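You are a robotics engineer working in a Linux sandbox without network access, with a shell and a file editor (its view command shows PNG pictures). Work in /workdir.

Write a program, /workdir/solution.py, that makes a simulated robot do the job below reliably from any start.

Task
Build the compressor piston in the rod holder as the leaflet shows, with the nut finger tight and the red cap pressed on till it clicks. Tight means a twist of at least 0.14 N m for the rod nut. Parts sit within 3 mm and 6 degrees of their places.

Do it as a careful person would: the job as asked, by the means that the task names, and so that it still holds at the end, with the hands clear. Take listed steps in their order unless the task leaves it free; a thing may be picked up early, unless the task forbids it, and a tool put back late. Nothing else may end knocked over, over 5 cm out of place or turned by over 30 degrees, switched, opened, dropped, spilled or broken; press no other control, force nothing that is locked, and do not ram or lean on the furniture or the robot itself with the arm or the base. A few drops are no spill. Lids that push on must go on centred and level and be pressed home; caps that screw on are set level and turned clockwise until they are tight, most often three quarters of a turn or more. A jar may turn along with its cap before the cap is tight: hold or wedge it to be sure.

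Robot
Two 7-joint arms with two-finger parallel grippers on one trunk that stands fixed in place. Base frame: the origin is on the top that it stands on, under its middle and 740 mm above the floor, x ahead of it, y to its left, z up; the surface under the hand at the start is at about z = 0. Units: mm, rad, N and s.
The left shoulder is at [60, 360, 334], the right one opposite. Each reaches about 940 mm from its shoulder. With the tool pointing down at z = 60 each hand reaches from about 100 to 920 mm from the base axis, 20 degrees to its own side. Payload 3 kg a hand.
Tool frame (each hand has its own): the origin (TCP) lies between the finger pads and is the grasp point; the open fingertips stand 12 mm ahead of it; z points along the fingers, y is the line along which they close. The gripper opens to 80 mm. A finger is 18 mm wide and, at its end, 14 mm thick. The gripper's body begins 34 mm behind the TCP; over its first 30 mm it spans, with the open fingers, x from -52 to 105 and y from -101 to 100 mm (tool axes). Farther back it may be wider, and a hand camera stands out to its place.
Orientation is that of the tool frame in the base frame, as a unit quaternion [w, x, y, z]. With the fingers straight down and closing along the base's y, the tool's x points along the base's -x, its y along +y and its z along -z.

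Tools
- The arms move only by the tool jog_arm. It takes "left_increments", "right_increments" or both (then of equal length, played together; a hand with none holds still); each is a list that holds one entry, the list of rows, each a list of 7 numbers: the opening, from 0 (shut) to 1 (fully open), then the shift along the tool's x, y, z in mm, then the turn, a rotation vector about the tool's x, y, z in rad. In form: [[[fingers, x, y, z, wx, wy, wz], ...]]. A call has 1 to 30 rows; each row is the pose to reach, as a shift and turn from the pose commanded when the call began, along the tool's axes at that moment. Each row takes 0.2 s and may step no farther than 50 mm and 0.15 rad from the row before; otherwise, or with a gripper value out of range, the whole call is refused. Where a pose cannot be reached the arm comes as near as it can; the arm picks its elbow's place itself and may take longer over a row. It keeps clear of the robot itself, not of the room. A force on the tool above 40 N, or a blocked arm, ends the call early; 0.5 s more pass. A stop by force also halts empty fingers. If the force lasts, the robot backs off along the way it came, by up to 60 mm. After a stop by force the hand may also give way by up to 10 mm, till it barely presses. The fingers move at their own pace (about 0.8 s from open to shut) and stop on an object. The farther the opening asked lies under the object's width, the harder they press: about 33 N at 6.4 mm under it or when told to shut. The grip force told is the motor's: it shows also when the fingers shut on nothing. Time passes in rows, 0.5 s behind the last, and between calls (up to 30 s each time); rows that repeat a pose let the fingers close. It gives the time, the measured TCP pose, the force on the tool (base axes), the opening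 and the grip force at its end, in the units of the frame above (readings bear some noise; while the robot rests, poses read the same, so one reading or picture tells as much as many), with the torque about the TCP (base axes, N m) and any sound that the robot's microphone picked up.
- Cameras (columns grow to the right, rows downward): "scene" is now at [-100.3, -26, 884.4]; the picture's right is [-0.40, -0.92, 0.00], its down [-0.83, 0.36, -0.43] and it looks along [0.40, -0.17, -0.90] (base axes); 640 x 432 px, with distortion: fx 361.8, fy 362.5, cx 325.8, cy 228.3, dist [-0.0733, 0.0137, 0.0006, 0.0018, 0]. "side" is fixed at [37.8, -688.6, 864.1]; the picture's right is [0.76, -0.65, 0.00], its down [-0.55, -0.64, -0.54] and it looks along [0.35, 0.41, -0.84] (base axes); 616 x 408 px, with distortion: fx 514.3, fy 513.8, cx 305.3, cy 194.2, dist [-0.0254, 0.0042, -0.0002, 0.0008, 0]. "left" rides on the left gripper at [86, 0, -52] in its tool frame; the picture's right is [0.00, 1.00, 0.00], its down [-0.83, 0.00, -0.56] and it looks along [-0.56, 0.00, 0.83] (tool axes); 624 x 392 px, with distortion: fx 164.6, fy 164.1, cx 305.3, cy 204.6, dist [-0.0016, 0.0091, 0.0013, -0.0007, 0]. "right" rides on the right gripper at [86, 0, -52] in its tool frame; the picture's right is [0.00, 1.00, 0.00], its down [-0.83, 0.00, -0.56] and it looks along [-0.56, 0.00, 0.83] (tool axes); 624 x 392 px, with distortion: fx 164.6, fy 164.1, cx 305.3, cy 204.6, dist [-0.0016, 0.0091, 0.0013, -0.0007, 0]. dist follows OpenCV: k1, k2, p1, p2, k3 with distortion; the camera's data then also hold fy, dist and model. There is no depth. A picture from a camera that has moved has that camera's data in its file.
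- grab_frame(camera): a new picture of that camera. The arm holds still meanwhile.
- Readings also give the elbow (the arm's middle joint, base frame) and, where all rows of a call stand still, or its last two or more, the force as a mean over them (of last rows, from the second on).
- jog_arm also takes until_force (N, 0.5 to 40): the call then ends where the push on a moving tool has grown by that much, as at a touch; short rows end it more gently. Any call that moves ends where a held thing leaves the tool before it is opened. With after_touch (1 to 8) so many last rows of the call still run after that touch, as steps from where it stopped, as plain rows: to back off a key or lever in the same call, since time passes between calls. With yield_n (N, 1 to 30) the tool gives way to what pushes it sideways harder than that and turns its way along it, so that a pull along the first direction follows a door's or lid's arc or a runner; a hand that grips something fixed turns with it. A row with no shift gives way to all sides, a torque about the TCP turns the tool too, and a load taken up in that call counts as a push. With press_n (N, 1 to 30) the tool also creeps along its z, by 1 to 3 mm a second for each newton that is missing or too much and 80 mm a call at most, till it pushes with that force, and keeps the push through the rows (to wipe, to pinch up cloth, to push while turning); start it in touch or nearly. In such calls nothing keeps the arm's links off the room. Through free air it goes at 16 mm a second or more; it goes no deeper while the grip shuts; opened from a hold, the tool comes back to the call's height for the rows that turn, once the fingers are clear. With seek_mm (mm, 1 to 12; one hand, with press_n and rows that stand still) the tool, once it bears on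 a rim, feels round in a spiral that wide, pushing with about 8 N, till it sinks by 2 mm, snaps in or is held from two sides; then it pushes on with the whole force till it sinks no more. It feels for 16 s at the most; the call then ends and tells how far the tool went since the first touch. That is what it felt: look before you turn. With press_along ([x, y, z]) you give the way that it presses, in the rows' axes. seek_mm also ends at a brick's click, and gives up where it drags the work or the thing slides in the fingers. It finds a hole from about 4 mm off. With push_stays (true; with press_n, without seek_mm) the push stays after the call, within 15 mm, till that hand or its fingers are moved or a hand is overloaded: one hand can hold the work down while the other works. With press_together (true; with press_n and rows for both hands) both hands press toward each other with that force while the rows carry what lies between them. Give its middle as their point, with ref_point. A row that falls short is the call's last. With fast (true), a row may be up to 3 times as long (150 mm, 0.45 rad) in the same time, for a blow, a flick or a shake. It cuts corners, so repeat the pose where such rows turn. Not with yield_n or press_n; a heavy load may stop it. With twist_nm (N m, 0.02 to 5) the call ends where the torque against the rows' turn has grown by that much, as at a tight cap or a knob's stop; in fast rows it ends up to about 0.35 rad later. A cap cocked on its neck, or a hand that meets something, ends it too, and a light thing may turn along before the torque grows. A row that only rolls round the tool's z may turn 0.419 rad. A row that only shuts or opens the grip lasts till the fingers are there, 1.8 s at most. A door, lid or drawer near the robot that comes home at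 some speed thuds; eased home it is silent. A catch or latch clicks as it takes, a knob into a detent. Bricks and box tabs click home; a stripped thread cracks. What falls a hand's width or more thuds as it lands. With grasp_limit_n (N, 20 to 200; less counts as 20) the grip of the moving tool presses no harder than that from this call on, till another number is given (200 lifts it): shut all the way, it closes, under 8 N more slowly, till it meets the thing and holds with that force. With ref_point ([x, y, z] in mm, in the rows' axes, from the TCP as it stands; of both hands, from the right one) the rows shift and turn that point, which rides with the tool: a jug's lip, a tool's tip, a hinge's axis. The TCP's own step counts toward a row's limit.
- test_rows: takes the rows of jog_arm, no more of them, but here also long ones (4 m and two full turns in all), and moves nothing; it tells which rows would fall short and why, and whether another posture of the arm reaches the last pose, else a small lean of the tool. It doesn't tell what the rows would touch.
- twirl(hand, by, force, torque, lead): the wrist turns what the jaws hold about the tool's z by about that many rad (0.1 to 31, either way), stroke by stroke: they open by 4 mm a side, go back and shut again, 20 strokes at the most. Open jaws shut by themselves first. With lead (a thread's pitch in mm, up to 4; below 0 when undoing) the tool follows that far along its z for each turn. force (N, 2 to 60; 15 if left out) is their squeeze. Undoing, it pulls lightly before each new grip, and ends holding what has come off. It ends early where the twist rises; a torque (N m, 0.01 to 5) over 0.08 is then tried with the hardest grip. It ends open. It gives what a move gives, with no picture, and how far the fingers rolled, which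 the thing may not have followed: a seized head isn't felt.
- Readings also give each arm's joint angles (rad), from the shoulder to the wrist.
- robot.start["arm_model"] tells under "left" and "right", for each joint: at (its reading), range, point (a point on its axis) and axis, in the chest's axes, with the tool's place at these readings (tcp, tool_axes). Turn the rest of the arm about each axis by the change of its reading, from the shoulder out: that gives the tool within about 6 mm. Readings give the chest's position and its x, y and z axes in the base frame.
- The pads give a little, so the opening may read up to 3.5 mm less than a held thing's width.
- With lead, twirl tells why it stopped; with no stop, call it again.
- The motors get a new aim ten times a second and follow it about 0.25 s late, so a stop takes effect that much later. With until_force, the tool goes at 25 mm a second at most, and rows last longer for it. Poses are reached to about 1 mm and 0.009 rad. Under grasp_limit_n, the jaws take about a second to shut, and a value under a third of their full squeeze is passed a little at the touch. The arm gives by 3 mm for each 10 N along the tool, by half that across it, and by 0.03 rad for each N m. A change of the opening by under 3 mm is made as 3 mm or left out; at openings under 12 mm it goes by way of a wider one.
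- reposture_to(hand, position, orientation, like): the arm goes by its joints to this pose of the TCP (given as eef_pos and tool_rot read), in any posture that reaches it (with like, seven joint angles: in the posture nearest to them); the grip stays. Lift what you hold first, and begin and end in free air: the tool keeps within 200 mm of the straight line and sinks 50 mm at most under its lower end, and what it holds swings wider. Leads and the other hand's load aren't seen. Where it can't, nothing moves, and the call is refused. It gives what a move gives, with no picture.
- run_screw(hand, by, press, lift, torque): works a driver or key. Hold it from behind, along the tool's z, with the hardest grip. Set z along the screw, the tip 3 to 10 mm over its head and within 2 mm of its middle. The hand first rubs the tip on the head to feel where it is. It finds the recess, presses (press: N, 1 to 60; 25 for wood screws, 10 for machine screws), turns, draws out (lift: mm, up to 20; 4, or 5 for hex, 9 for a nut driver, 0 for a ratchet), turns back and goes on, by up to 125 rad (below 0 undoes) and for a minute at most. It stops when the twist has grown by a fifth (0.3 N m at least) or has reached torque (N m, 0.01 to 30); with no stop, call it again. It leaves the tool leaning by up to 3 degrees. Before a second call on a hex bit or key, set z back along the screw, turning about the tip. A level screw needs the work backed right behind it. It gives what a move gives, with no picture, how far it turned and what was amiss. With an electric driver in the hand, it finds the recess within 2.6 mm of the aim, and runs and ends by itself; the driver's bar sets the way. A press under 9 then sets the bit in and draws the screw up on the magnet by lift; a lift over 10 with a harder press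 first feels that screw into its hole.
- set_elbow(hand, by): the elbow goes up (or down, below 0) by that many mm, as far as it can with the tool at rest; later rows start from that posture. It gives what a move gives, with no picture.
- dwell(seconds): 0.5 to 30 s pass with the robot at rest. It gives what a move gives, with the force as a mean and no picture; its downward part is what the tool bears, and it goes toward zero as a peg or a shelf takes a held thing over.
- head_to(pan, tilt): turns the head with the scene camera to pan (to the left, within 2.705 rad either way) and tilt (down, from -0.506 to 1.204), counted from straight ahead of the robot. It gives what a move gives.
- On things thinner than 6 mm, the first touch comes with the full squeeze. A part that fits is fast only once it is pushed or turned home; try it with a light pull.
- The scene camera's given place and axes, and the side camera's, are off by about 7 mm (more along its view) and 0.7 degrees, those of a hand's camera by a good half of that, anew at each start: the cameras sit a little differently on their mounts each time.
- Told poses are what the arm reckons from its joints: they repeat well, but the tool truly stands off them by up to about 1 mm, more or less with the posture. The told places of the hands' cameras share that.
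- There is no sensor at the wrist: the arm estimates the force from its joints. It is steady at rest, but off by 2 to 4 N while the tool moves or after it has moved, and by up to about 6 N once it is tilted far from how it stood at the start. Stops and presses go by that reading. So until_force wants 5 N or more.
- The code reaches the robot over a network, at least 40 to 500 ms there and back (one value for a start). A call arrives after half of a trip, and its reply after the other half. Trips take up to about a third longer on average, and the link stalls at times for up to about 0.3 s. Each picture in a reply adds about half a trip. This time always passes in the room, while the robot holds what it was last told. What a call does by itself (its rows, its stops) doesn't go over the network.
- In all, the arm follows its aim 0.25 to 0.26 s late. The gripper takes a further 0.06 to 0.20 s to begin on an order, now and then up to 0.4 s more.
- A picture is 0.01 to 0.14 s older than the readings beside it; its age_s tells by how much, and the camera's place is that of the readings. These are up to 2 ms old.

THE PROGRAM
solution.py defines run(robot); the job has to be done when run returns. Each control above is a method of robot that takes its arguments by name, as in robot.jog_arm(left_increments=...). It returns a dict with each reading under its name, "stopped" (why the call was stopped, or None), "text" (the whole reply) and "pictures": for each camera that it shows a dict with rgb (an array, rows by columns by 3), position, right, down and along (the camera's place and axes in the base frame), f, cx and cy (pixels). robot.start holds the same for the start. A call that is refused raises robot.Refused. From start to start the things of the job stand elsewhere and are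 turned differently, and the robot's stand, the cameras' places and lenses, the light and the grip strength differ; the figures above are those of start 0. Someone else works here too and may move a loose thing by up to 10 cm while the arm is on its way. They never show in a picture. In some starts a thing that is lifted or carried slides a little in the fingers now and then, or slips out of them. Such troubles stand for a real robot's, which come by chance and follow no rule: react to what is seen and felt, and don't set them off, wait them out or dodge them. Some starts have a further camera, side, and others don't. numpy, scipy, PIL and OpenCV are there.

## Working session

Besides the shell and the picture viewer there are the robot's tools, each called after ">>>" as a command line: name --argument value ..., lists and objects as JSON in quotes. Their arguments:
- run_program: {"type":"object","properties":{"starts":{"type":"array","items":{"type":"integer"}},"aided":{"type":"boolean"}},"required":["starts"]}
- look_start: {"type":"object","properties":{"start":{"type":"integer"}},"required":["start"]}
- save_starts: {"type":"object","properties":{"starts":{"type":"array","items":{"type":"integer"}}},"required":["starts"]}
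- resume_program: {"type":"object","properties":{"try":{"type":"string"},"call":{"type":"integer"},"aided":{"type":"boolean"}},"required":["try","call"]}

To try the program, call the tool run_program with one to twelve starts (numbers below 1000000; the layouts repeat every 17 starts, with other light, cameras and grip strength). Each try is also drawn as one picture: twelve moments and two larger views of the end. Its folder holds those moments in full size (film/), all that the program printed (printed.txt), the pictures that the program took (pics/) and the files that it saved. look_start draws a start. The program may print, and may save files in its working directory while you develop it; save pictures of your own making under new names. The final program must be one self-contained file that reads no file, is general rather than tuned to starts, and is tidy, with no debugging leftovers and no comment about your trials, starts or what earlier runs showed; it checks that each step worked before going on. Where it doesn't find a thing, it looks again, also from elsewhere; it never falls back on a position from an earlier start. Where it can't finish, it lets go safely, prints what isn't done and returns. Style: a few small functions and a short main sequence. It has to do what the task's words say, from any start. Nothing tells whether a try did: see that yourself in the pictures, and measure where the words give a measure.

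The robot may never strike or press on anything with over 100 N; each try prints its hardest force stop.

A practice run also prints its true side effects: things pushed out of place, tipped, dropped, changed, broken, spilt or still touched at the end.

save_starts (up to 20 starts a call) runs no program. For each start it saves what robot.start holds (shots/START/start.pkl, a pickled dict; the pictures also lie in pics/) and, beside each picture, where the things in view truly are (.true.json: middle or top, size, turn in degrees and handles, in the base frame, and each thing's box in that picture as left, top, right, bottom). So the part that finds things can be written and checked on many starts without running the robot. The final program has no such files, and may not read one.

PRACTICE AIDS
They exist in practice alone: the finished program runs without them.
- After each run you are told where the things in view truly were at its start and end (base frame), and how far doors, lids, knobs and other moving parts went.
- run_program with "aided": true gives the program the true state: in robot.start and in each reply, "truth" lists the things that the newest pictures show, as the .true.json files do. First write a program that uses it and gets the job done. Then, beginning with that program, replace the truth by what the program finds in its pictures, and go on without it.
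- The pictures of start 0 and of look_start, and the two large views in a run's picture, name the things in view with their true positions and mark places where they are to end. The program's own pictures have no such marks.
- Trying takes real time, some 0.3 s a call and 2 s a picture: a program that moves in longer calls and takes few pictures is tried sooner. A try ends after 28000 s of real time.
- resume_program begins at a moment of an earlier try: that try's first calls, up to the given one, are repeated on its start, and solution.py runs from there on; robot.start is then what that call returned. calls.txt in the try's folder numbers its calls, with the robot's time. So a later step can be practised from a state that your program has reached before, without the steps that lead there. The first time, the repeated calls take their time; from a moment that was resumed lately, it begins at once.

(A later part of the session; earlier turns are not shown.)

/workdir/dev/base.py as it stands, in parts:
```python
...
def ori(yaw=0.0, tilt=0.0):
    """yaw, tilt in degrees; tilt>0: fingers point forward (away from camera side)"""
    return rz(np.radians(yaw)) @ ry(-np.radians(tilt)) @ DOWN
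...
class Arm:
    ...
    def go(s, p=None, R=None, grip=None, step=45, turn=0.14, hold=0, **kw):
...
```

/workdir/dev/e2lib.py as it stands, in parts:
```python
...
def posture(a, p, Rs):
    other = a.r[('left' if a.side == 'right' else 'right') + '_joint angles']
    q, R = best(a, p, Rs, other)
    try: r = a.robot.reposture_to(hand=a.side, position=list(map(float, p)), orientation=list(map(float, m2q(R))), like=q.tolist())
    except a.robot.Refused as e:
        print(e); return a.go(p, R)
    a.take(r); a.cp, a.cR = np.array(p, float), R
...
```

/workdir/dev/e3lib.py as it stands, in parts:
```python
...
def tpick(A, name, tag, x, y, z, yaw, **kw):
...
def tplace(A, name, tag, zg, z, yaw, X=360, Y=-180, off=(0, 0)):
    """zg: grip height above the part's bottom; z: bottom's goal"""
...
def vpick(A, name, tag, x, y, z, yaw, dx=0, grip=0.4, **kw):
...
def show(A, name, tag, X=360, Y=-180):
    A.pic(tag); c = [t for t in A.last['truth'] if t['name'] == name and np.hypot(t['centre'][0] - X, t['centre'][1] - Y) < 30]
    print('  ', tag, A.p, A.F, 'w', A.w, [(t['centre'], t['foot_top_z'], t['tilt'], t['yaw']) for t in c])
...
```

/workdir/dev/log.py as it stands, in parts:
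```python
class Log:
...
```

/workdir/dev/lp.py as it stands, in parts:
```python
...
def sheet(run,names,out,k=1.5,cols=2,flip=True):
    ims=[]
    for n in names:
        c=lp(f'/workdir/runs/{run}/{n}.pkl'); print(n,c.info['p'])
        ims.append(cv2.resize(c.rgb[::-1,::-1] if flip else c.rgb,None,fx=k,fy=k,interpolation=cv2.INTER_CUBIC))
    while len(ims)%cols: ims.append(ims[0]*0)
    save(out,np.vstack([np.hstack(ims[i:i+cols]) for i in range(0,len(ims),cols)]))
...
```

>>> resume_program --try "010_start0" --call 191 --aided true

```text
start 0: the program ran to its end; ended at 400 s after 134 calls; force stops 0; side effects: none; picture: runs/011_start0/film.png
truly, at the start (base frame, mm): piston rod middle [528.0, 51.0, 103.0], turned -88.0 degrees; bottom plate middle [250.0, -138.0, 10.0], turned -68.0 degrees; rider band middle [255.0, -507.0, 6.0], turned -111.0 degrees; ring carrier middle [222.0, -47.0, 7.0], turned -96.0 degrees; scraper ring middle [389.0, -435.0, 4.0], turned -71.0 degrees; ring carrier middle [178.0, 35.0, 7.0], turned -78.0 degrees; sealing ring middle [179.0, -260.0, 4.0], turned -81.0 degrees; ring carrier middle [282.0, 39.0, 7.0], turned -114.0 degrees; sealing ring middle [213.0, -360.0, 4.0], turned -95.0 degrees; band carrier middle [369.0, 21.0, 9.0], turned -79.0 degrees; rider band middle [390.0, -526.0, 6.0], turned -98.0 degrees; dowel pin middle [529.0, 1.0, 21.0], turned -88.0 degrees; dowel pin middle [531.0, -29.0, 21.0], turned -88.0 degrees; top plate middle [336.0, 162.0, 5.0], turned -111.0 degrees; rod washer middle [532.0, -61.0, 20.0], turned -88.0 degrees; rod nut middle [269.0, -215.0, 6.0], turned -104.0 degrees
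truly, at the end (base frame, mm): piston rod middle [360.0, -180.0, 103.0], turned -90.0 degrees; bottom plate middle [360.0, -180.0, 90.0], turned -98.0 degrees; rider band middle [360.0, -180.0, 94.0], turned 12.0 degrees; ring carrier middle [360.0, -180.0, 107.0], turned -66.0 degrees; scraper ring middle [360.0, -180.0, 109.0], turned 109.0 degrees; ring carrier middle [360.0, -180.0, 120.0], turned -49.0 degrees; sealing ring middle [360.0, -179.0, 123.0], turned -1.0 degrees; ring carrier middle [360.0, -180.0, 134.0], turned -113.0 degrees; sealing ring middle [359.0, -180.0, 136.0], turned -35.0 degrees; band carrier middle [360.0, -180.0, 149.0], turned -89.0 degrees; rider band middle [360.0, -179.0, 151.0], turned 52.0 degrees; dowel pin middle [360.0, -196.0, 156.0], turned 93.0 degrees; top plate middle [336.0, 162.0, 5.0], turned -111.0 degrees; rod washer middle [531.0, -61.0, 20.0], turned -88.0 degrees; rod nut middle [269.0, -215.0, 6.0], turned -104.0 degrees; thread cap middle [411.0, -281.0, 7.0], turned -85.0 degrees
 [ 358.2 -179.6  134.8] [ 1.9  2.  -0.3] stopped in row 3 (right hand): it sank and bears again, or is held from two sides; the commanded pose is now the measured one
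    ([359.0, -179.0, 123.0], 1)
   done ([360.0, -179.0, 123.0], [119.0, 127.0], 0, -1.0)
p9 pick G [368.8  20.9   9.7]
   w 45.2 G [368.4  20.7  39.7] [368.0, 21.0, 39.0]
   over [360.0, -180.0, 209.0] 0 -90.0 G [ 360.2 -179.4  210. ] w 45.2
   enter [ 360.2 -179.8  193.3] [-2.   2.3 -1.7]
stopped: stopped in row 8 (right hand): the force on the tool changed by as much as was asked; the commanded pose now lies on the row's line, as far along as the tool got
   down [ 360.3 -179.9  149.8] [-0.4  2.7 -0.6]
    ([360.0, -180.0, 149.0], 0)
   done ([360.0, -180.0, 149.0], [140.0, 157.0], 0, -90.0)
p10 pick G [ 390.2 -526.2    3.9]
   w 55.0 G [ 390.  -525.7   39.6] [391.0, -526.0, 41.0]
   over [361.0, -180.0, 94.0] 0 12.0 G [ 359.9 -180.   204.2] w 55.0
   enter [ 361.7 -179.8  187.2] [ 0.9  3.8 -2.3]
stopped: stopped in row 7 (right hand): the force on the tool changed by as much as was asked; the commanded pose now lies on the row's line, as far along as the tool got
   down [ 361.4 -179.9  149.5] [-0.9  4.3  0.6]
    ([361.0, -180.0, 94.0], 1)
   done ([361.0, -180.0, 151.0], [145.0, 157.0], 0, 51.0)
pin1 pick [529.2   4.4  35.5]
   w 4.8 [528.8   4.8  75.2] [529.0, 1.0, 60.0] 0
it found no way there; nothing moved
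   pin1_over [ 360.1 -160.2  188.1] [ 1.6  2.9 -1.3] w 4.8 [([360.0, -164.0, 173.0], [162.0, 183.0], 0, -87.0)]
stopped: stopped in row 10 (right hand): the force on the tool changed by as much as was asked; the commanded pose now lies on the row's line, as far along as the tool got
   pin1_down [ 360.2 -159.6  170.7] [ 0.9  2.3 -1.9] w 4.8 [([360.0, -163.0, 156.0], [145.0, 166.0], 0, -87.0)]
   pin1_done [ 360.2 -159.5  191.3] [-0.3  2.8 -0.4] w 15.8 [([360.0, -163.0, 156.0], [145.0, 166.0], 0, -87.0)]
pin2 pick [530.1 -25.5  35.4]
   w 4.8 [530.2 -25.5  75. ] [530.0, -29.0, 60.0] 1
   pin2_over [ 361.4 -200.4  187.7] [ 0.   1.3 -0.3] w 4.8 [([361.0, -196.0, 172.0], [162.0, 183.0], 1, 93.0)]
stopped: stopped in row 10 (right hand): the force on the tool changed by as much as was asked; the commanded pose now lies on the row's line, as far along as the tool got
   pin2_down [ 361.8 -200.5  171.4] [ 1.6  1.6 -0.4] w 4.8 [([362.0, -195.0, 156.0], [145.0, 166.0], 0, 93.0)]
   pin2_done [ 360.8 -200.1  191.2] [ 0.7  1.  -1.7] w 15.8 [([360.0, -196.0, 156.0], [145.0, 166.0], 0, 93.0)]
```

```bash
cd /workdir; head -24 runs/011_start0/printed.txt; tail -1 runs/011_start0/calls.txt; cat > /tmp/a.py <<'E'
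from lp import *
sheet('011_start0',['pin1_above','pin1_open','pin1_over','pin1_done','pin2_over','pin2_done'],'/workdir/v/a.png',k=1.5)
sheet('011_start0',['p7_side','p9_above','p9_side','p9_done','p10_side','p10_done'],'/workdir/v/b.png',k=1.5)
E
dev/py /tmp/a.py
```

```text
p7 pick G [281.6  38.9   8.2]
   w 41.0 G [281.8  38.7  39.9] [282.0, 39.0, 38.0]
   over [360.0, -180.0, 107.0] 0 -65.0 G [ 360.1 -179.7  208.5] w 41.0
stopped: stopped in row 4 (right hand): the force on the tool changed by as much as was asked; the commanded pose now lies on the row's line, as far along as the tool got
   enter [ 360.3 -183.3  203.3] [ 0.   2.8 -1. ]
   seek [ 358.2 -180.9  150. ] [ 0.5  2.7 -1.3] None
stopped: stopped in row 3 (right hand): the force on the tool changed by as much as was asked; the commanded pose now lies on the row's line, as far along as the tool got
   down [ 358.3 -180.7  135. ] [0.5 2.9 1. ]
    ([358.0, -181.0, 134.0], 1)
   done ([360.0, -180.0, 107.0], [100.0, 114.0], 0, -66.0)
p8 pick G [ 213.2 -360.3    3.2]
   w 55.0 G [ 212.7 -360.2   39.7] [212.0, -360.0, 41.0]
   over [360.0, -179.0, 123.0] 0 -1.0 G [ 360.1 -180.4  202.6] w 54.8
   enter [ 362.7 -180.4  186.3] [-0.1  3.1  0.3]
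stopped: stopped in row 9 (right hand): the force on the tool changed by as much as was asked; the commanded pose now lies on the row's line, as far along as the tool got
   down [ 362.5 -179.8  140.6] [-1.4  1.9 -1.8]
    ([362.0, -180.0, 142.0], 6)
   seek [ 358.2 -179.6  134.8] [ 1.9  2.  -0.3] stopped in row 3 (right hand): it sank and bears again, or is held from two sides; the commanded pose is now the measured one
    ([359.0, -179.0, 123.0], 1)
   done ([360.0, -179.0, 123.0], [119.0, 127.0], 0, -1.0)
p9 pick G [368.8  20.9   9.7]
   w 45.2 G [368.4  20.7  39.7] [368.0, 21.0, 39.0]
   over [360.0, -180.0, 209.0] 0 -90.0 G [ 360.2 -179.4  210. ] w 45.2
   enter [ 360.2 -179.8  193.3] [-2.   2.3 -1.7]
324 400.1 s jog_arm
pin1_above [528.9   4.3  65.1]
pin1_open [529.2   4.4  35.5]
pin1_over [ 360.1 -160.2  188.1]
pin1_done [ 360.2 -159.5  191.3]
pin2_over [ 361.4 -200.4  187.7]
pin2_done [ 360.8 -200.1  191.2]
p7_side [ 379.6 -146.2  221. ]
p9_above [368.9  22.2  68.5]
p9_side [ 360.2 -140.8  223.3]
p9_done [ 359.3 -178.4  208.5]
p10_side [ 379.4 -145.7  217.3]
p10_done [ 362.  -178.8  208.8]
```

View /workdir/v/a.png

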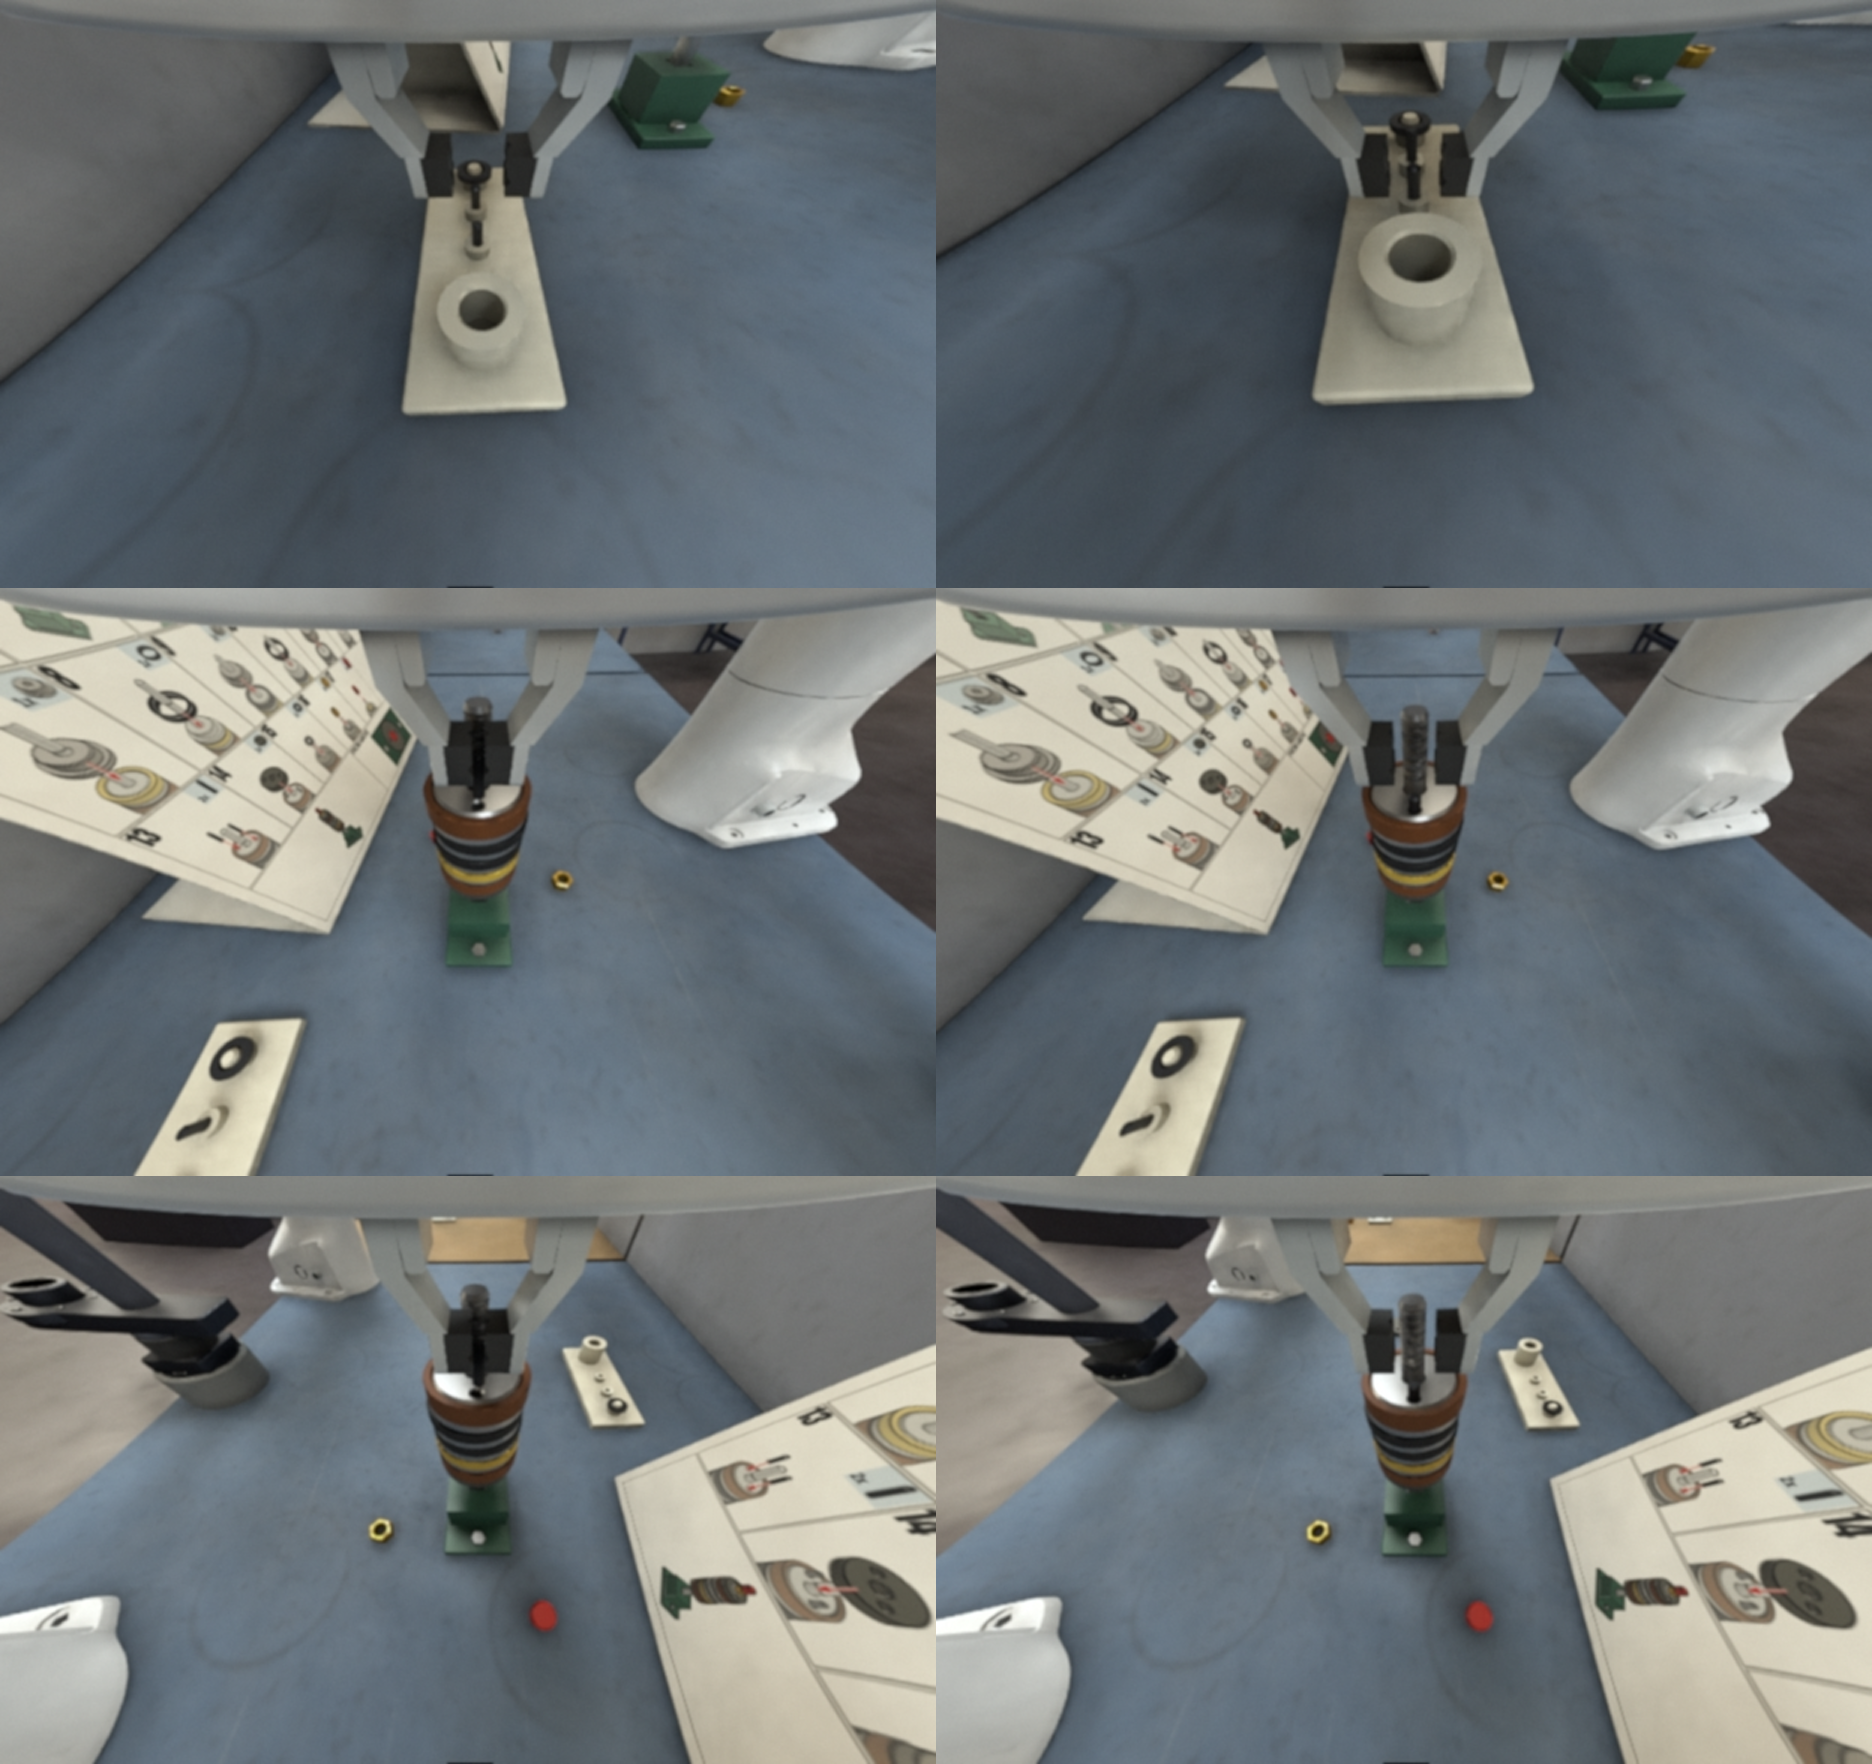

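View /workdir/v/b.png

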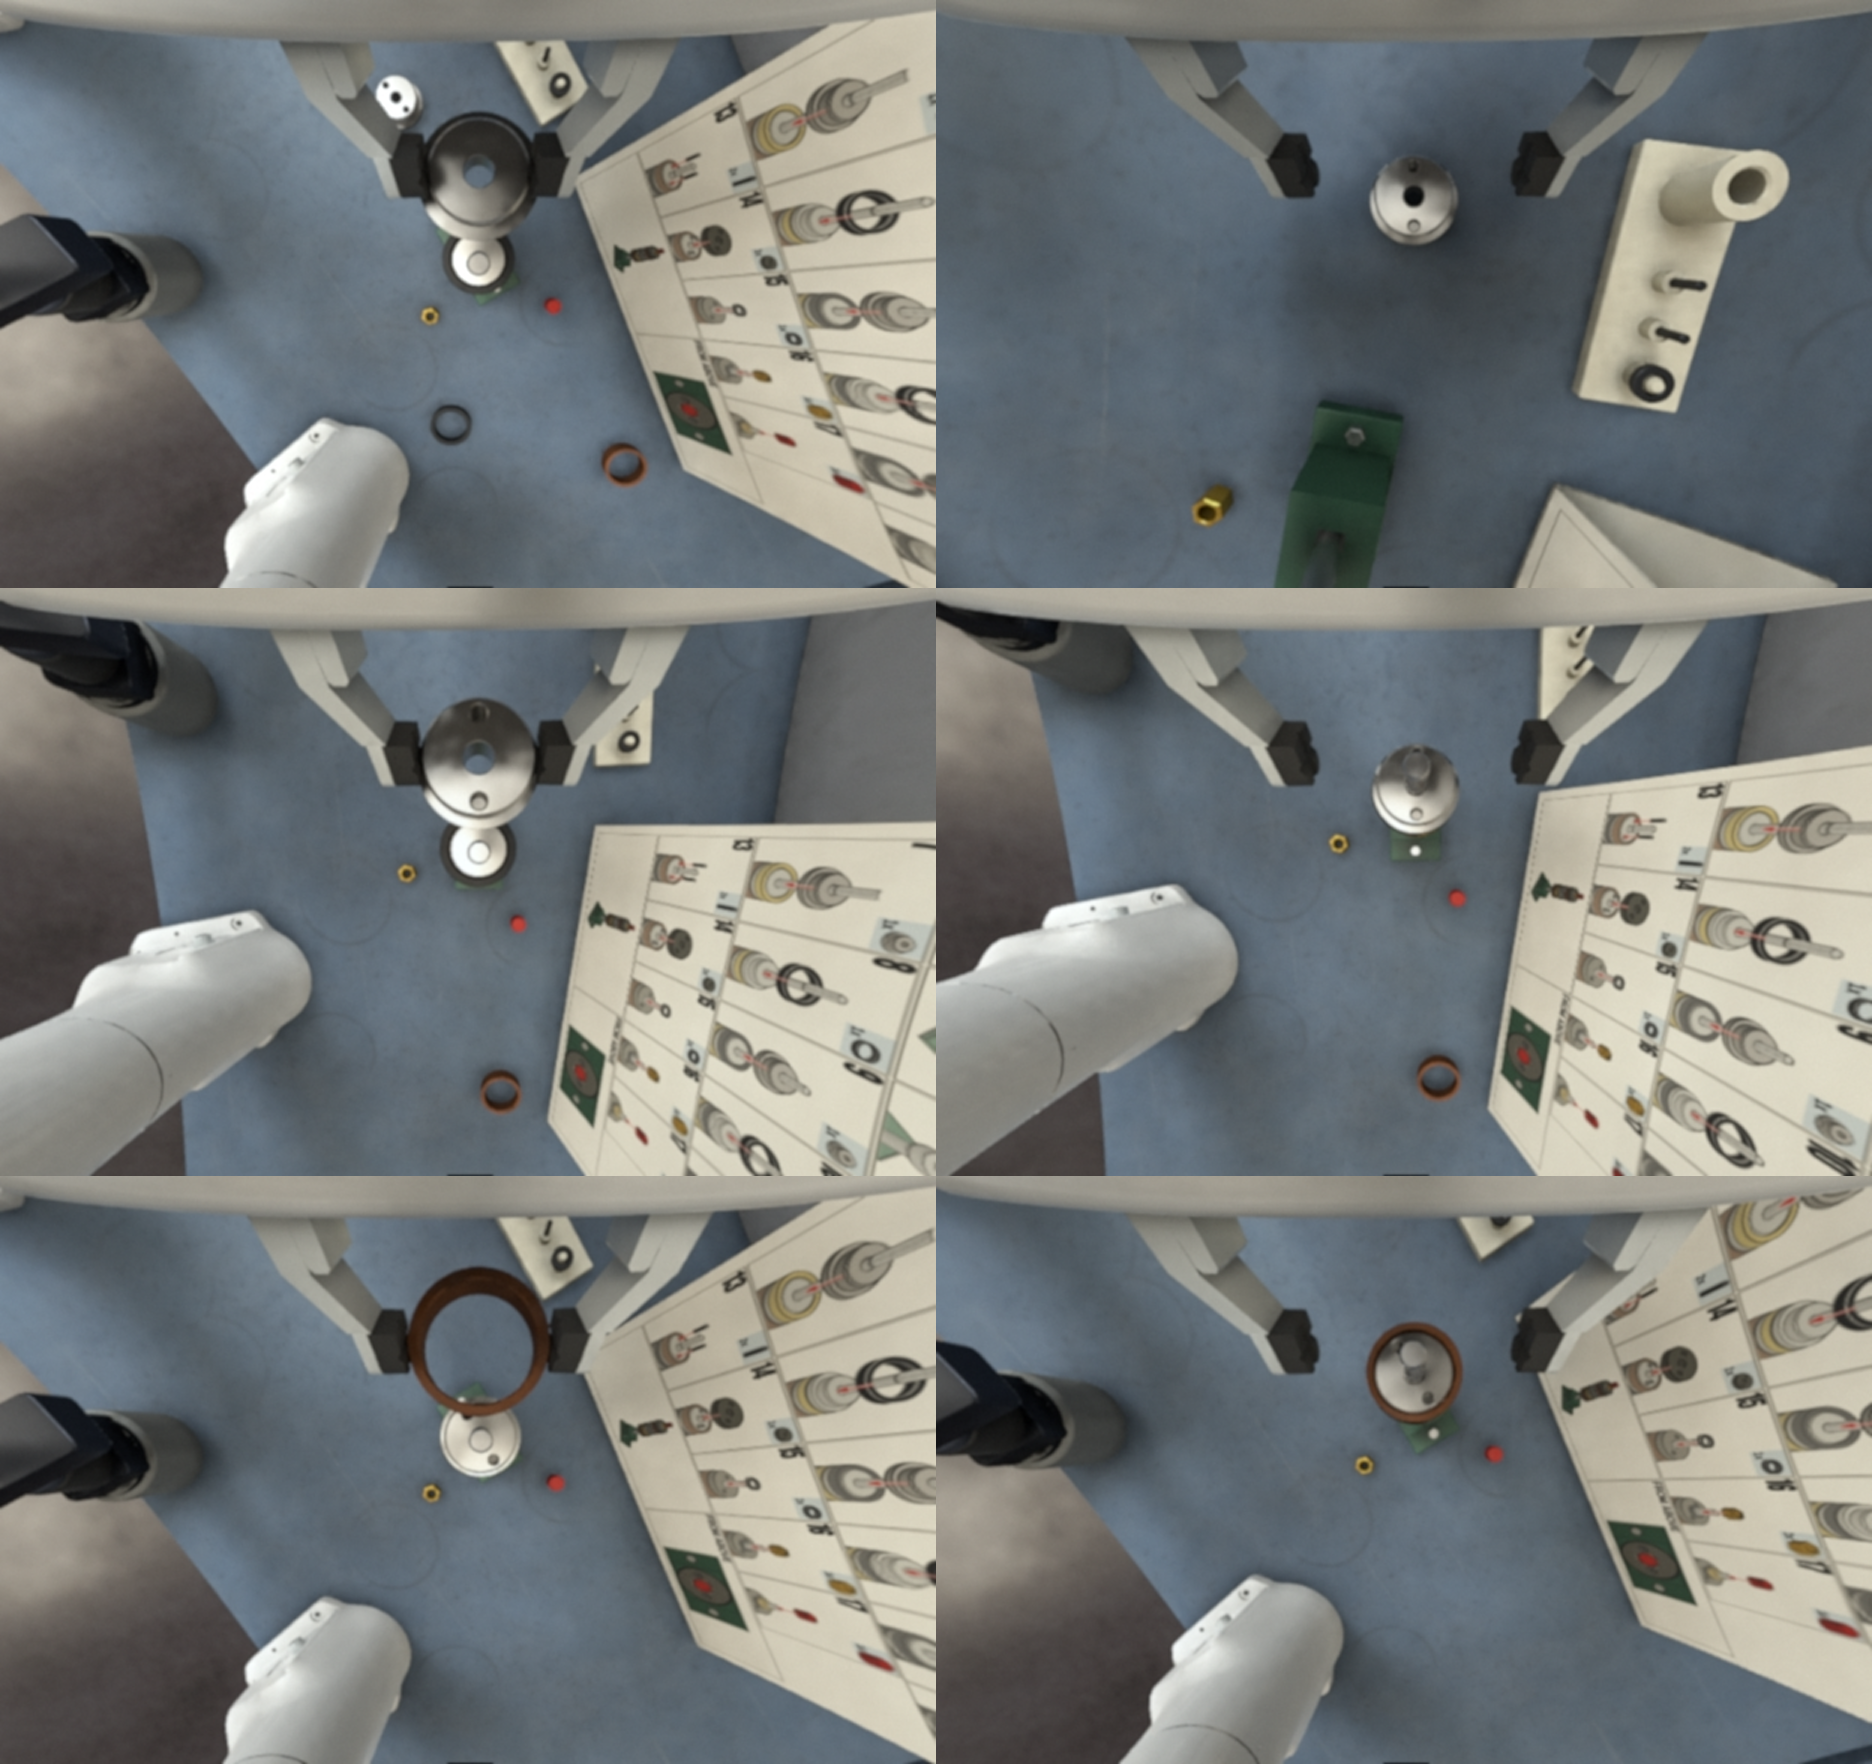

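```bash
cd /workdir; cat > dev/e3.py <<'E'
def run(robot):
    robot = Log(robot)
    L, A = Arm(robot, 'left'), Arm(robot, 'right')
    tpick(A, 'top plate', 'p11', 336, 162, 3.5, 69); tplace(A, 'top plate', 'p11', 3.5, 157, 90)
    vpick(A, 'rod washer', 'wash', 532, -61, 29, -90, grip=0.55)
    R = ori(-90, 0); h = np.array([360, -180, 0])
    posture(A, h + [0, 0, 240], [R]); A.go(h + [0, 0, 212], hold=1); show(A, 'rod washer', 'wash_over')
    A.go(h + [1, 0, 174], step=3, until_force=6); show(A, 'rod washer', 'wash_down')
    A.go(grip=0.5); A.go(h + [0, 0, 215], step=10); show(A, 'rod washer', 'wash_done'); A.go(h + [0, 0, 240])
    vpick(A, 'rod nut', 'nut', 269, -215, 15, -44 + 90, grip=0.55)
    R = ori(0, 0)
    posture(A, h + [0, 0, 240], [R]); A.go(h + [0, 0, 216], hold=1); show(A, 'rod nut', 'nut_over')
    A.go(h + [0, 0, 180], step=2, until_force=5); show(A, 'rod nut', 'nut_down')
E
cat dev/base.py dev/kin.py dev/log.py dev/e2lib.py dev/e3lib.py dev/e3.py > solution.py
```

```text
(no output)
```

>>> resume_program --try "011_start0" --call 324 --aided true

```text
start 0: the program ran to its end; ended at 504 s after 61 calls; force stops 3, the hardest at 55 N; side effects: none; picture: runs/012_start0/film.png
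truly, at the start (base frame, mm): piston rod middle [528.0, 51.0, 103.0], turned -88.0 degrees; bottom plate middle [250.0, -138.0, 10.0], turned -68.0 degrees; rider band middle [255.0, -507.0, 6.0], turned -111.0 degrees; ring carrier middle [222.0, -47.0, 7.0], turned -96.0 degrees; scraper ring middle [389.0, -435.0, 4.0], turned -71.0 degrees; ring carrier middle [178.0, 35.0, 7.0], turned -78.0 degrees; sealing ring middle [179.0, -260.0, 4.0], turned -81.0 degrees; ring carrier middle [282.0, 39.0, 7.0], turned -114.0 degrees; sealing ring middle [213.0, -360.0, 4.0], turned -95.0 degrees; band carrier middle [369.0, 21.0, 9.0], turned -79.0 degrees; rider band middle [390.0, -526.0, 6.0], turned -98.0 degrees; dowel pin middle [529.0, 1.0, 21.0], turned -88.0 degrees; dowel pin middle [531.0, -29.0, 21.0], turned -88.0 degrees; top plate middle [336.0, 162.0, 5.0], turned -111.0 degrees; rod washer middle [532.0, -61.0, 20.0], turned -88.0 degrees; rod nut middle [269.0, -215.0, 6.0], turned -104.0 degrees
truly, at the end (base frame, mm): piston rod middle [360.0, -180.0, 102.0], turned -90.0 degrees; bottom plate middle [360.0, -180.0, 90.0], turned -97.0 degrees; rider band middle [360.0, -180.0, 94.0], turned 12.0 degrees; ring carrier middle [360.0, -180.0, 107.0], turned -65.0 degrees; scraper ring middle [360.0, -180.0, 109.0], turned 109.0 degrees; ring carrier middle [360.0, -180.0, 120.0], turned -49.0 degrees; sealing ring middle [360.0, -179.0, 122.0], turned -1.0 degrees; ring carrier middle [360.0, -180.0, 133.0], turned -115.0 degrees; sealing ring middle [213.0, -360.0, 4.0], turned -95.0 degrees; band carrier middle [360.0, -180.0, 149.0], turned -89.0 degrees; rider band middle [360.0, -180.0, 151.0], turned 53.0 degrees; dowel pin middle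 [359.0, -163.0, 156.0], turned -86.0 degrees; dowel pin middle [360.0, -196.0, 156.0], turned 92.0 degrees; top plate middle [336.0, 162.0, 5.0], turned -111.0 degrees; rod washer middle [360.0, -180.0, 159.0], turned -87.0 degrees; rod nut middle [269.0, -215.0, 6.0], turned -104.0 degrees
it found no way there; nothing moved
p11 pick G [336.6 144.8 228.6]
   w 0.0 G [336.8 144.6 249. ] [336.0, 162.0, 5.0]
   over [336.0, 162.0, 5.0] 0 -111.0 G [ 359.6 -180.3  203.6] w 0.0
stopped: stopped in row 6 (right hand): the force on the tool changed by as much as was asked; the commanded pose now lies on the row's line, as far along as the tool got
   enter [ 359.9 -179.5  196.3] [ 0.2  1.5 -0.1]
   seek [ 361.4 -179.   196.3] [0.5 1.5 3.5] None
stopped: stopped in row 2 (right hand): the force on the tool changed by as much as was asked; the commanded pose now lies on the row's line, as far along as the tool got
   down [ 361.2 -179.3  196.4] [0.1 2.2 0.4]
    ([336.0, 162.0, 5.0], 0)
   seek [ 362.5 -179.3  196.4] [-0.9  3.2  3.5] None
    ([336.0, 162.0, 5.0], 0)
   done ([336.0, 162.0, 5.0], [0.0, 10.0], 0, -111.0)
wash pick [531.9 -60.7  29.3]
   w 22.8 [532.  -61.1  68.9] [532.0, -62.0, 60.0] 0
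   wash_over [ 360.3 -180.   212.1] [0.3 1.9 0.5] w 22.8 [([360.0, -181.0, 202.0], [200.0, 204.0], 0, -88.0)]
   wash_down [ 361.4 -180.2  174.4] [ 1.   3.2 -1.2] w 22.8 [([361.0, -181.0, 165.0], [163.0, 167.0], 0, -88.0)]
   wash_done [ 360.1 -179.9  215.6] [ 0.7  1.8 -2. ] w 39.8 [([360.0, -180.0, 159.0], [157.0, 161.0], 0, -87.0)]
nut pick [ 271.7 -212.8  122.8]
   w 0.0 [ 270.6 -213.8  162.8] [269.0, -215.0, 6.0] 0
   nut_over [ 360.1 -179.9  216.6] [ 1.   2.5 -2.5] w 0.0 []
stopped: stopped in row 7 (right hand): the force on the tool changed by as much as was asked; the commanded pose now lies on the row's line, as far along as the tool got
   nut_down [ 359.9 -179.9  207. ] [ 1.8  3.3 -0.3] w 0.0 []
```

```bash
cd /workdir; sed -e 's/T \[[^]]*\]//' runs/012_start0/log.txt | cut -c1-420 | sed -n '1,12p;44,61p'; tail -8 runs/011_start0/log.txt | cut -c1-250
```

```text
REFUSED reposture_to right {'like': [1.55, 0.84, -0.71, 1.18, 0.3, 1.98, -0.34]} it found no way there; nothing moved
1 jog_arm r t 408.0 p [337.8, 145.3, 253.5] w 80.0 0.1 F [0.1, 2.2, -1.6]  q [1.52, 0.71, -0.6, 1.34, 0.2, 1.87, -0.33]  right hand out of reach, approached as far as the arm can: row 9 (row 9: the arm would meet the other arm; short by 18.0 mm and 0.035 rad) | stops so far: 4, the hardest at 55 N
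2 jog_arm r t 409.5 p [336.9, 145.2, 253.2] w 80.0 0.1 F [0.2, 2.0, -1.7]  q [1.52, 0.71, -0.6, 1.34, 0.2, 1.87, -0.33]  stops so far: 4, the hardest at 55 N
3 jog_arm r t 410.2 p [337.1, 145.6, 242.1] w 80.0 0.1 F [0.0, 2.5, -0.9]  q [1.52, 0.72, -0.59, 1.35, 0.2, 1.85, -0.32]  right hand out of reach, approached as far as the arm can: row 1 (row 1: the arm would meet the other arm; short by 26.0 mm and 0.0 rad) | stops so far: 4, the hardest at 55 N
4 grab_frame {'camera': 'right'} taken
5 jog_arm r t 411.2 p [337.0, 145.5, 242.2] w 80.0 0.0 F [0.0, 2.5, -0.9]  q [1.52, 0.72, -0.59, 1.35, 0.2, 1.84, -0.32]  right hand out of reach, approached as far as the arm can: row 1 (row 1: the arm would meet the other arm; short by 13.0 mm and 0.0 rad) | stops so far: 4, the hardest at 55 N
6 grab_frame {'camera': 'right'} taken
7 jog_arm r t 412.8 p [337.0, 145.5, 242.1] w 0.0 22.2 F [0.0, 2.5, -0.9]  q [1.52, 0.72, -0.59, 1.35, 0.2, 1.84, -0.32]  stops so far: 4, the hardest at 55 N
8 jog_arm r t 414.0 p [337.2, 145.3, 262.6] w 0.0 22.5 F [-1.2, 1.9, -0.4]  q [1.54, 0.71, -0.62, 1.33, 0.2, 1.89, -0.34]  right hand out of reach, approached as far as the arm can: row 3 (row 3: the arm would meet the other arm; short by 7.0 mm and 0.0 rad) | stops so far: 4, the hardest at 55 N
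9 grab_frame {'camera': 'right'} taken
10 jog_arm r t 414.9 p [337.3, 145.3, 262.4] w 0.0 22.6 F [-1.1, 1.9, -0.3]  q [1.54, 0.71, -0.62, 1.33, 0.2, 1.89, -0.34]  right hand out of reach, approached as far as the arm can: row 1 (row 1: the arm would meet the other arm; short by 22.0 mm and 0.0 rad) | stops so far: 4, the hardest at 55 N
11 reposture_to r t 417.5 p [360.3, -179.0, 253.3] w 0.0 23.0 F [-0.5, 2.6, -2.3]  q [1.68, -0.27, -0.86, 2.48, -0.62, 1.5, -0.41] {'like': [1.64, -0.25, -0.82, 2.48, -0.61, 1.49, -0.42]} stops so far: 4, the hardest at 55 N
43 jog_arm r t 484.3 p [360.1, -179.9, 215.6] w 39.8 0.1 F [0.7, 1.8, -2.0]  q [2.61, 0.89, -1.99, 2.76, 0.93, 1.08, 1.43]  stops so far: 4, the hardest at 55 N
44 grab_frame {'camera': 'right'} taken
45 jog_arm r t 485.4 p [360.1, -180.5, 240.5] w 39.8 0.0 F [1.2, 2.6, -3.0]  q [2.63, 0.93, -2.06, 2.74, 0.88, 1.16, 1.44]  stops so far: 4, the hardest at 55 N
46 reposture_to r t 489.4 p [269.5, -214.8, 239.6] w 39.8 0.1 F [0.7, 2.1, -1.2]  q [2.82, 1.44, -2.13, 2.98, 1.0, 1.53, -0.99] {'like': [2.82, 1.44, -2.13, 2.98, 1.0, 1.53, -0.99]} stops so far: 4, the hardest at 55 N
47 jog_arm r t 490.4 p [269.5, -214.9, 239.6] w 43.8 0.0 F [0.7, 2.1, -1.2]  q [2.82, 1.44, -2.13, 2.98, 1.0, 1.53, -0.99]  stops so far: 4, the hardest at 55 N
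48 jog_arm r t 491.7 p [270.7, -213.9, 152.6] w 43.8 0.2 F [1.0, 2.1, -1.4]  q [2.76, 1.72, -1.66, 3.04, 1.5, 1.73, -1.08]  right hand out of reach, approached as far as the arm can: row 3 (row 3: joint 2, 4 at its end (1 is at the shoulder); short by 30.0 mm and 0.0 rad) | stops so far: 4, the hardest at 55 N
49 grab_frame {'camera': 'right'} taken
50 jog_arm r t 493.3 p [271.7, -212.8, 122.8] w 43.8 0.1 F [0.7, 2.0, -0.3]  q [2.77, 1.51, -1.57, 3.03, 1.56, 1.52, -1.07]  stops so far: 4, the hardest at 55 N
51 grab_frame {'camera': 'right'} taken
52 jog_arm r t 495.1 p [271.7, -212.9, 122.7] w 0.0 25.7 F [0.7, 2.0, -0.3]  q [2.77, 1.51, -1.57, 3.03, 1.56, 1.52, -1.07]  stops so far: 4, the hardest at 55 N
53 jog_arm r t 496.9 p [270.6, -213.8, 162.8] w 0.0 25.6 F [1.4, 1.8, -1.1]  q [2.75, 1.68, -1.72, 3.03, 1.43, 1.7, -1.08]  stops so far: 4, the hardest at 55 N
54 grab_frame {'camera': 'right'} taken
55 jog_arm r t 499.2 p [271.7, -214.0, 347.9] w 0.0 25.6 F [1.0, 1.5, -2.1]  q [2.57, 1.53, -2.37, 2.74, 0.79, 1.82, -1.09]  stops so far: 4, the hardest at 55 N
56 reposture_to r t 501.2 p [360.0, -179.9, 239.4] w 0.0 25.7 F [1.3, 1.0, -1.4]  q [2.64, 0.92, -2.07, 2.74, 0.87, 1.14, -0.12] {'like': [2.66, 0.89, -2.09, 2.75, 0.84, 1.12, -0.1]} stops so far: 4, the hardest at 55 N
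57 jog_arm r t 502.2 p [360.1, -179.9, 216.6] w 0.0 26.2 F [1.0, 2.5, -2.5]  q [2.62, 0.88, -2.0, 2.77, 0.92, 1.07, -0.14]  stops so far: 4, the hardest at 55 N
58 grab_frame {'camera': 'right'} taken
59 jog_arm r t 504.3 p [359.9, -179.9, 207.0] w 0.0 26.0 F [1.8, 3.3, -0.3]  q [2.61, 0.86, -1.97, 2.77, 0.94, 1.04, -0.14] {'until_force': 5} stops so far: 4, the hardest at 55 N | stopped in row 7 (right hand): the force on the tool changed by as much as was asked; the commanded pose now lies on the row's line, as far along as the tool got
60 grab_frame {'camera': 'right'} taken
126 jog_arm r t 393.8 p [361.4, -200.4, 187.7] w 4.8 32.9 F [0.0, 1.3, -0.3] T [0.03, 0.15, 0.06] q [1.67, -1.12, -1.31, 2.78, -1.17, 1.24, -0.27]  stops so far: 1, the hardest at 40 N
127 grab_frame {'camera': 'right'} taken
128 jog_arm r t 396.7 p [361.8, -200.5, 171.4] w 4.8 33.3 F [1.6, 1.6, -0.4] T [-0.17, 0.19, -0.03] q [1.69, -1.1, -1.37, 2.79, -1.22, 1.2, -0.26] {'until_force': 5} stops so far: 1, the hardest at 40 N | stopped in row 10 (right hand): the force on 
129 grab_frame {'camera': 'right'} taken
130 jog_arm r t 398.0 p [361.5, -200.1, 171.2] w 15.8 0.1 F [2.2, 1.4, -1.1] T [-0.06, 0.19, -0.03] q [1.69, -1.1, -1.37, 2.79, -1.21, 1.2, -0.26]  stops so far: 1, the hardest at 40 N
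131 jog_arm r t 399.0 p [360.8, -200.1, 191.2] w 15.8 0.0 F [0.7, 1.0, -1.7] T [-0.18, 0.02, 0.1] q [1.66, -1.11, -1.3, 2.78, -1.15, 1.23, -0.27]  stops so far: 1, the hardest at 40 N
132 grab_frame {'camera': 'right'} taken
133 jog_arm r t 400.1 p [360.0, -200.3, 240.2] w 15.8 0.1 F [2.4, 2.4, 0.1] T [-0.15, 0.2, 0.04] q [1.64, -1.16, -1.14, 2.75, -1.03, 1.34, -0.3]  stops so far: 1, the hardest at 40 N
```

View /workdir/runs/012_start0/film.png

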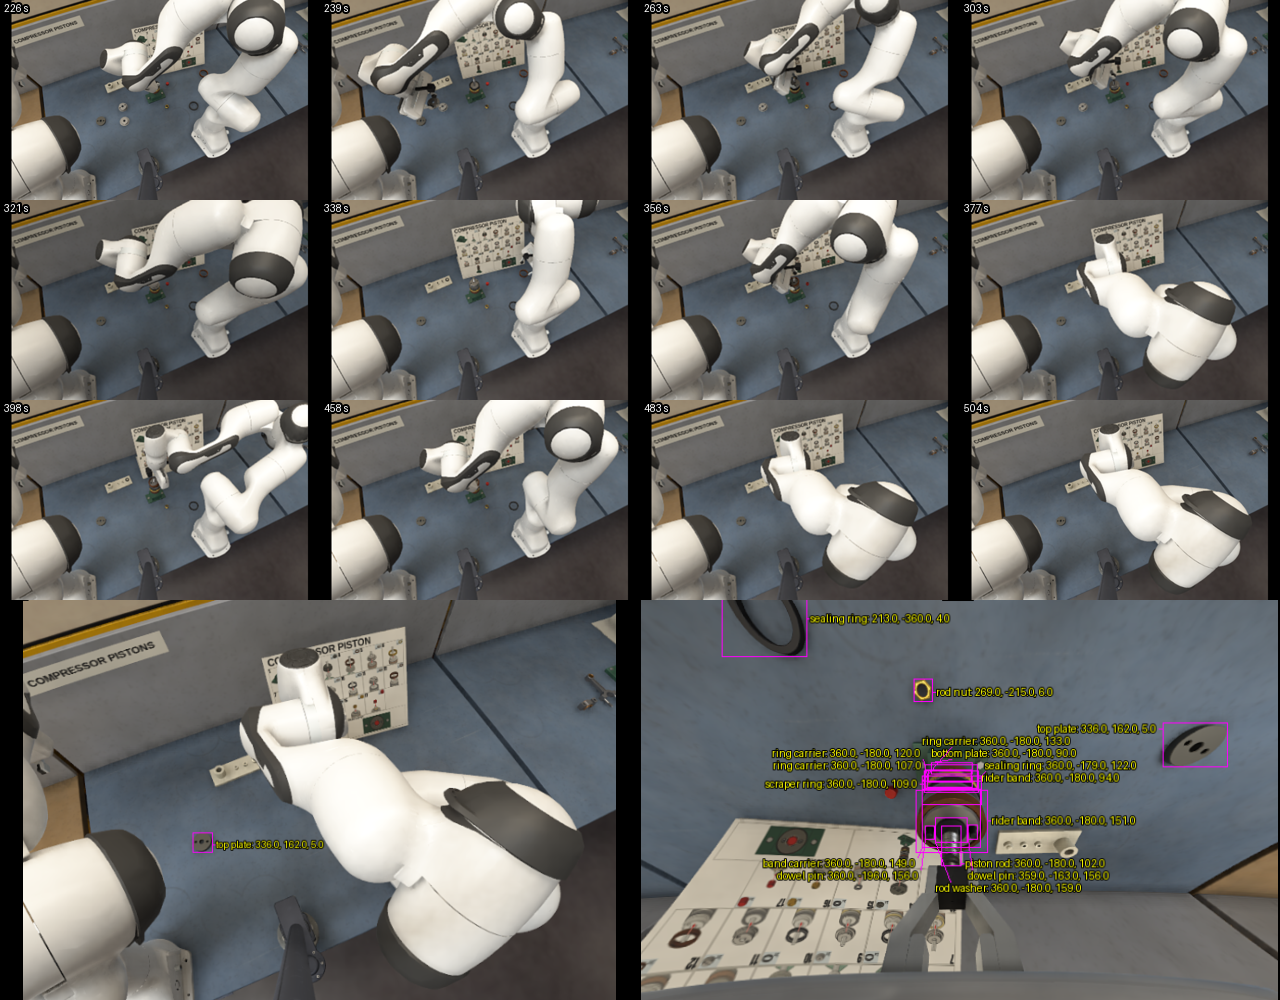

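```bash
cd /workdir; paste <(cut -d' ' -f1,2,4 runs/011_start0/calls.txt) <(cut -d' ' -f2 runs/012_start0/calls.txt) | awk '{d=$4-$2; if (NR>1 && (d-p>0.15 || p-d>0.15)) print $0, d; p=d}' | head -30; sed -e 's/T \[[^]]*\]//' runs/011_start0/log.txt | cut -c1-260 | sed -n '22,40p'; ls runs/012_start0/film
```

```text
216 271.5 reposture_to	269.7 -1.8
218 274.0 jog_arm	271.4 -2.6
220 275.7 jog_arm	272.6 -3.1
226 283.5 reposture_to	280.6 -2.9
232 289.0 jog_arm	285.3 -3.7
233 291.7 jog_arm	286.3 -5.4
235 300.3 jog_arm	303.4 3.1
237 301.4 jog_arm	305.5 4.1
241 305.3 reposture_to	309.7 4.4
260 326.1 jog_arm	330.3 4.2
281 351.3 jog_arm	355.1 3.8
283 352.3 jog_arm	356.3 4
	408.0 0
22 jog_arm r t 267.1 p [358.7, -180.2, 208.3] w 80.0 0.1 F [0.0, 2.9, -1.2]  q [-0.84, 0.52, 1.57, 2.36, -0.6, 1.62, 0.12]  stops so far: 1, the hardest at 40 N
23 grab_frame {'camera': 'right'} taken
24 jog_arm r t 268.0 p [358.4, -179.8, 253.4] w 80.0 0.0 F [-0.4, 2.4, -1.7]  q [-0.97, 0.52, 1.74, 2.32, -0.55, 1.72, 0.1]  stops so far: 1, the hardest at 40 N
25 reposture_to r t 271.5 p [214.4, -360.0, 253.9] w 80.0 0.1 F [-1.8, 2.6, -0.1]  q [-0.03, -0.68, 0.04, 2.89, 0.01, 1.64, -0.02] {'like': [-0.04, -0.68, 0.04, 2.89, 0.01, 1.64, -0.02]} stops so far: 1, the hardest at 40 N
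26 jog_arm r t 272.2 p [214.4, -360.0, 253.6] w 80.0 0.1 F [-1.8, 2.5, -0.2]  q [-0.03, -0.68, 0.04, 2.89, 0.01, 1.64, -0.02]  stops so far: 1, the hardest at 40 N
27 jog_arm r t 274.0 p [214.2, -360.4, 68.4] w 80.0 0.0 F [-1.7, 2.8, 0.0]  q [-0.04, 0.0, 0.04, 2.99, -0.0, 0.87, 0.0]  stops so far: 1, the hardest at 40 N
28 grab_frame {'camera': 'right'} taken
29 jog_arm r t 275.7 p [214.3, -360.3, 16.8] w 80.0 0.0 F [-1.7, 2.7, 0.0]  q [-0.04, 0.26, 0.04, 2.93, -0.03, 0.66, 0.02]  stops so far: 1, the hardest at 40 N
30 grab_frame {'camera': 'right'} taken
31 jog_arm r t 277.5 p [214.3, -360.3, 16.7] w 55.0 33.0 F [-0.6, 2.7, 0.4]  q [-0.04, 0.26, 0.04, 2.93, -0.02, 0.66, 0.02]  stops so far: 1, the hardest at 40 N
32 jog_arm r t 279.0 p [213.9, -360.2, 53.2] w 55.0 32.7 F [-0.8, 4.5, 0.2]  q [-0.04, 0.08, 0.04, 2.97, -0.01, 0.8, 0.0]  stops so far: 1, the hardest at 40 N
33 grab_frame {'camera': 'right'} taken
34 jog_arm r t 281.3 p [213.9, -359.8, 254.0] w 55.0 32.7 F [-0.5, 3.2, -2.7]  q [-0.03, -0.68, 0.04, 2.89, 0.01, 1.64, -0.02]  stops so far: 1, the hardest at 40 N
35 reposture_to r t 283.5 p [360.9, -178.9, 253.1] w 55.0 32.9 F [-1.1, 2.0, -1.6]  q [-0.26, -0.11, 0.93, 2.35, -0.18, 1.52, -0.34] {'like': [-0.27, -0.11, 0.93, 2.35, -0.18, 1.52, -0.34]} stops so far: 1, the hardest at 40 N
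36 jog_arm r t 284.7 p [379.3, -145.7, 216.1] w 54.8 33.3 F [-1.8, 2.3, -0.9]  q [-0.23, 0.16, 0.95, 2.25, -0.32, 1.51, -0.15]  stops so far: 1, the hardest at 40 N
37 grab_frame {'camera': 'right'} taken
38 jog_arm r t 285.8 p [360.7, -179.4, 216.1] w 54.8 33.1 F [-1.6, 3.9, 0.5]  q [-0.27, 0.0, 0.95, 2.38, -0.24, 1.44, -0.26]  stops so far: 1, the hardest at 40 N
39 grab_frame {'camera': 'right'} taken
40 jog_arm r t 286.6 p [363.1, -179.1, 217.0] w 55.0 32.5 F [-1.9, 3.3, 0.3]  q [-0.27, 0.0, 0.94, 2.38, -0.25, 1.45, -0.26]  stops so far: 1, the hardest at 40 N
00_226s.png
01_239s.png
02_263s.png
03_303s.png
04_321s.png
05_338s.png
06_356s.png
07_377s.png
08_398s.png
09_458s.png
10_483s.png
11_504s.png
```

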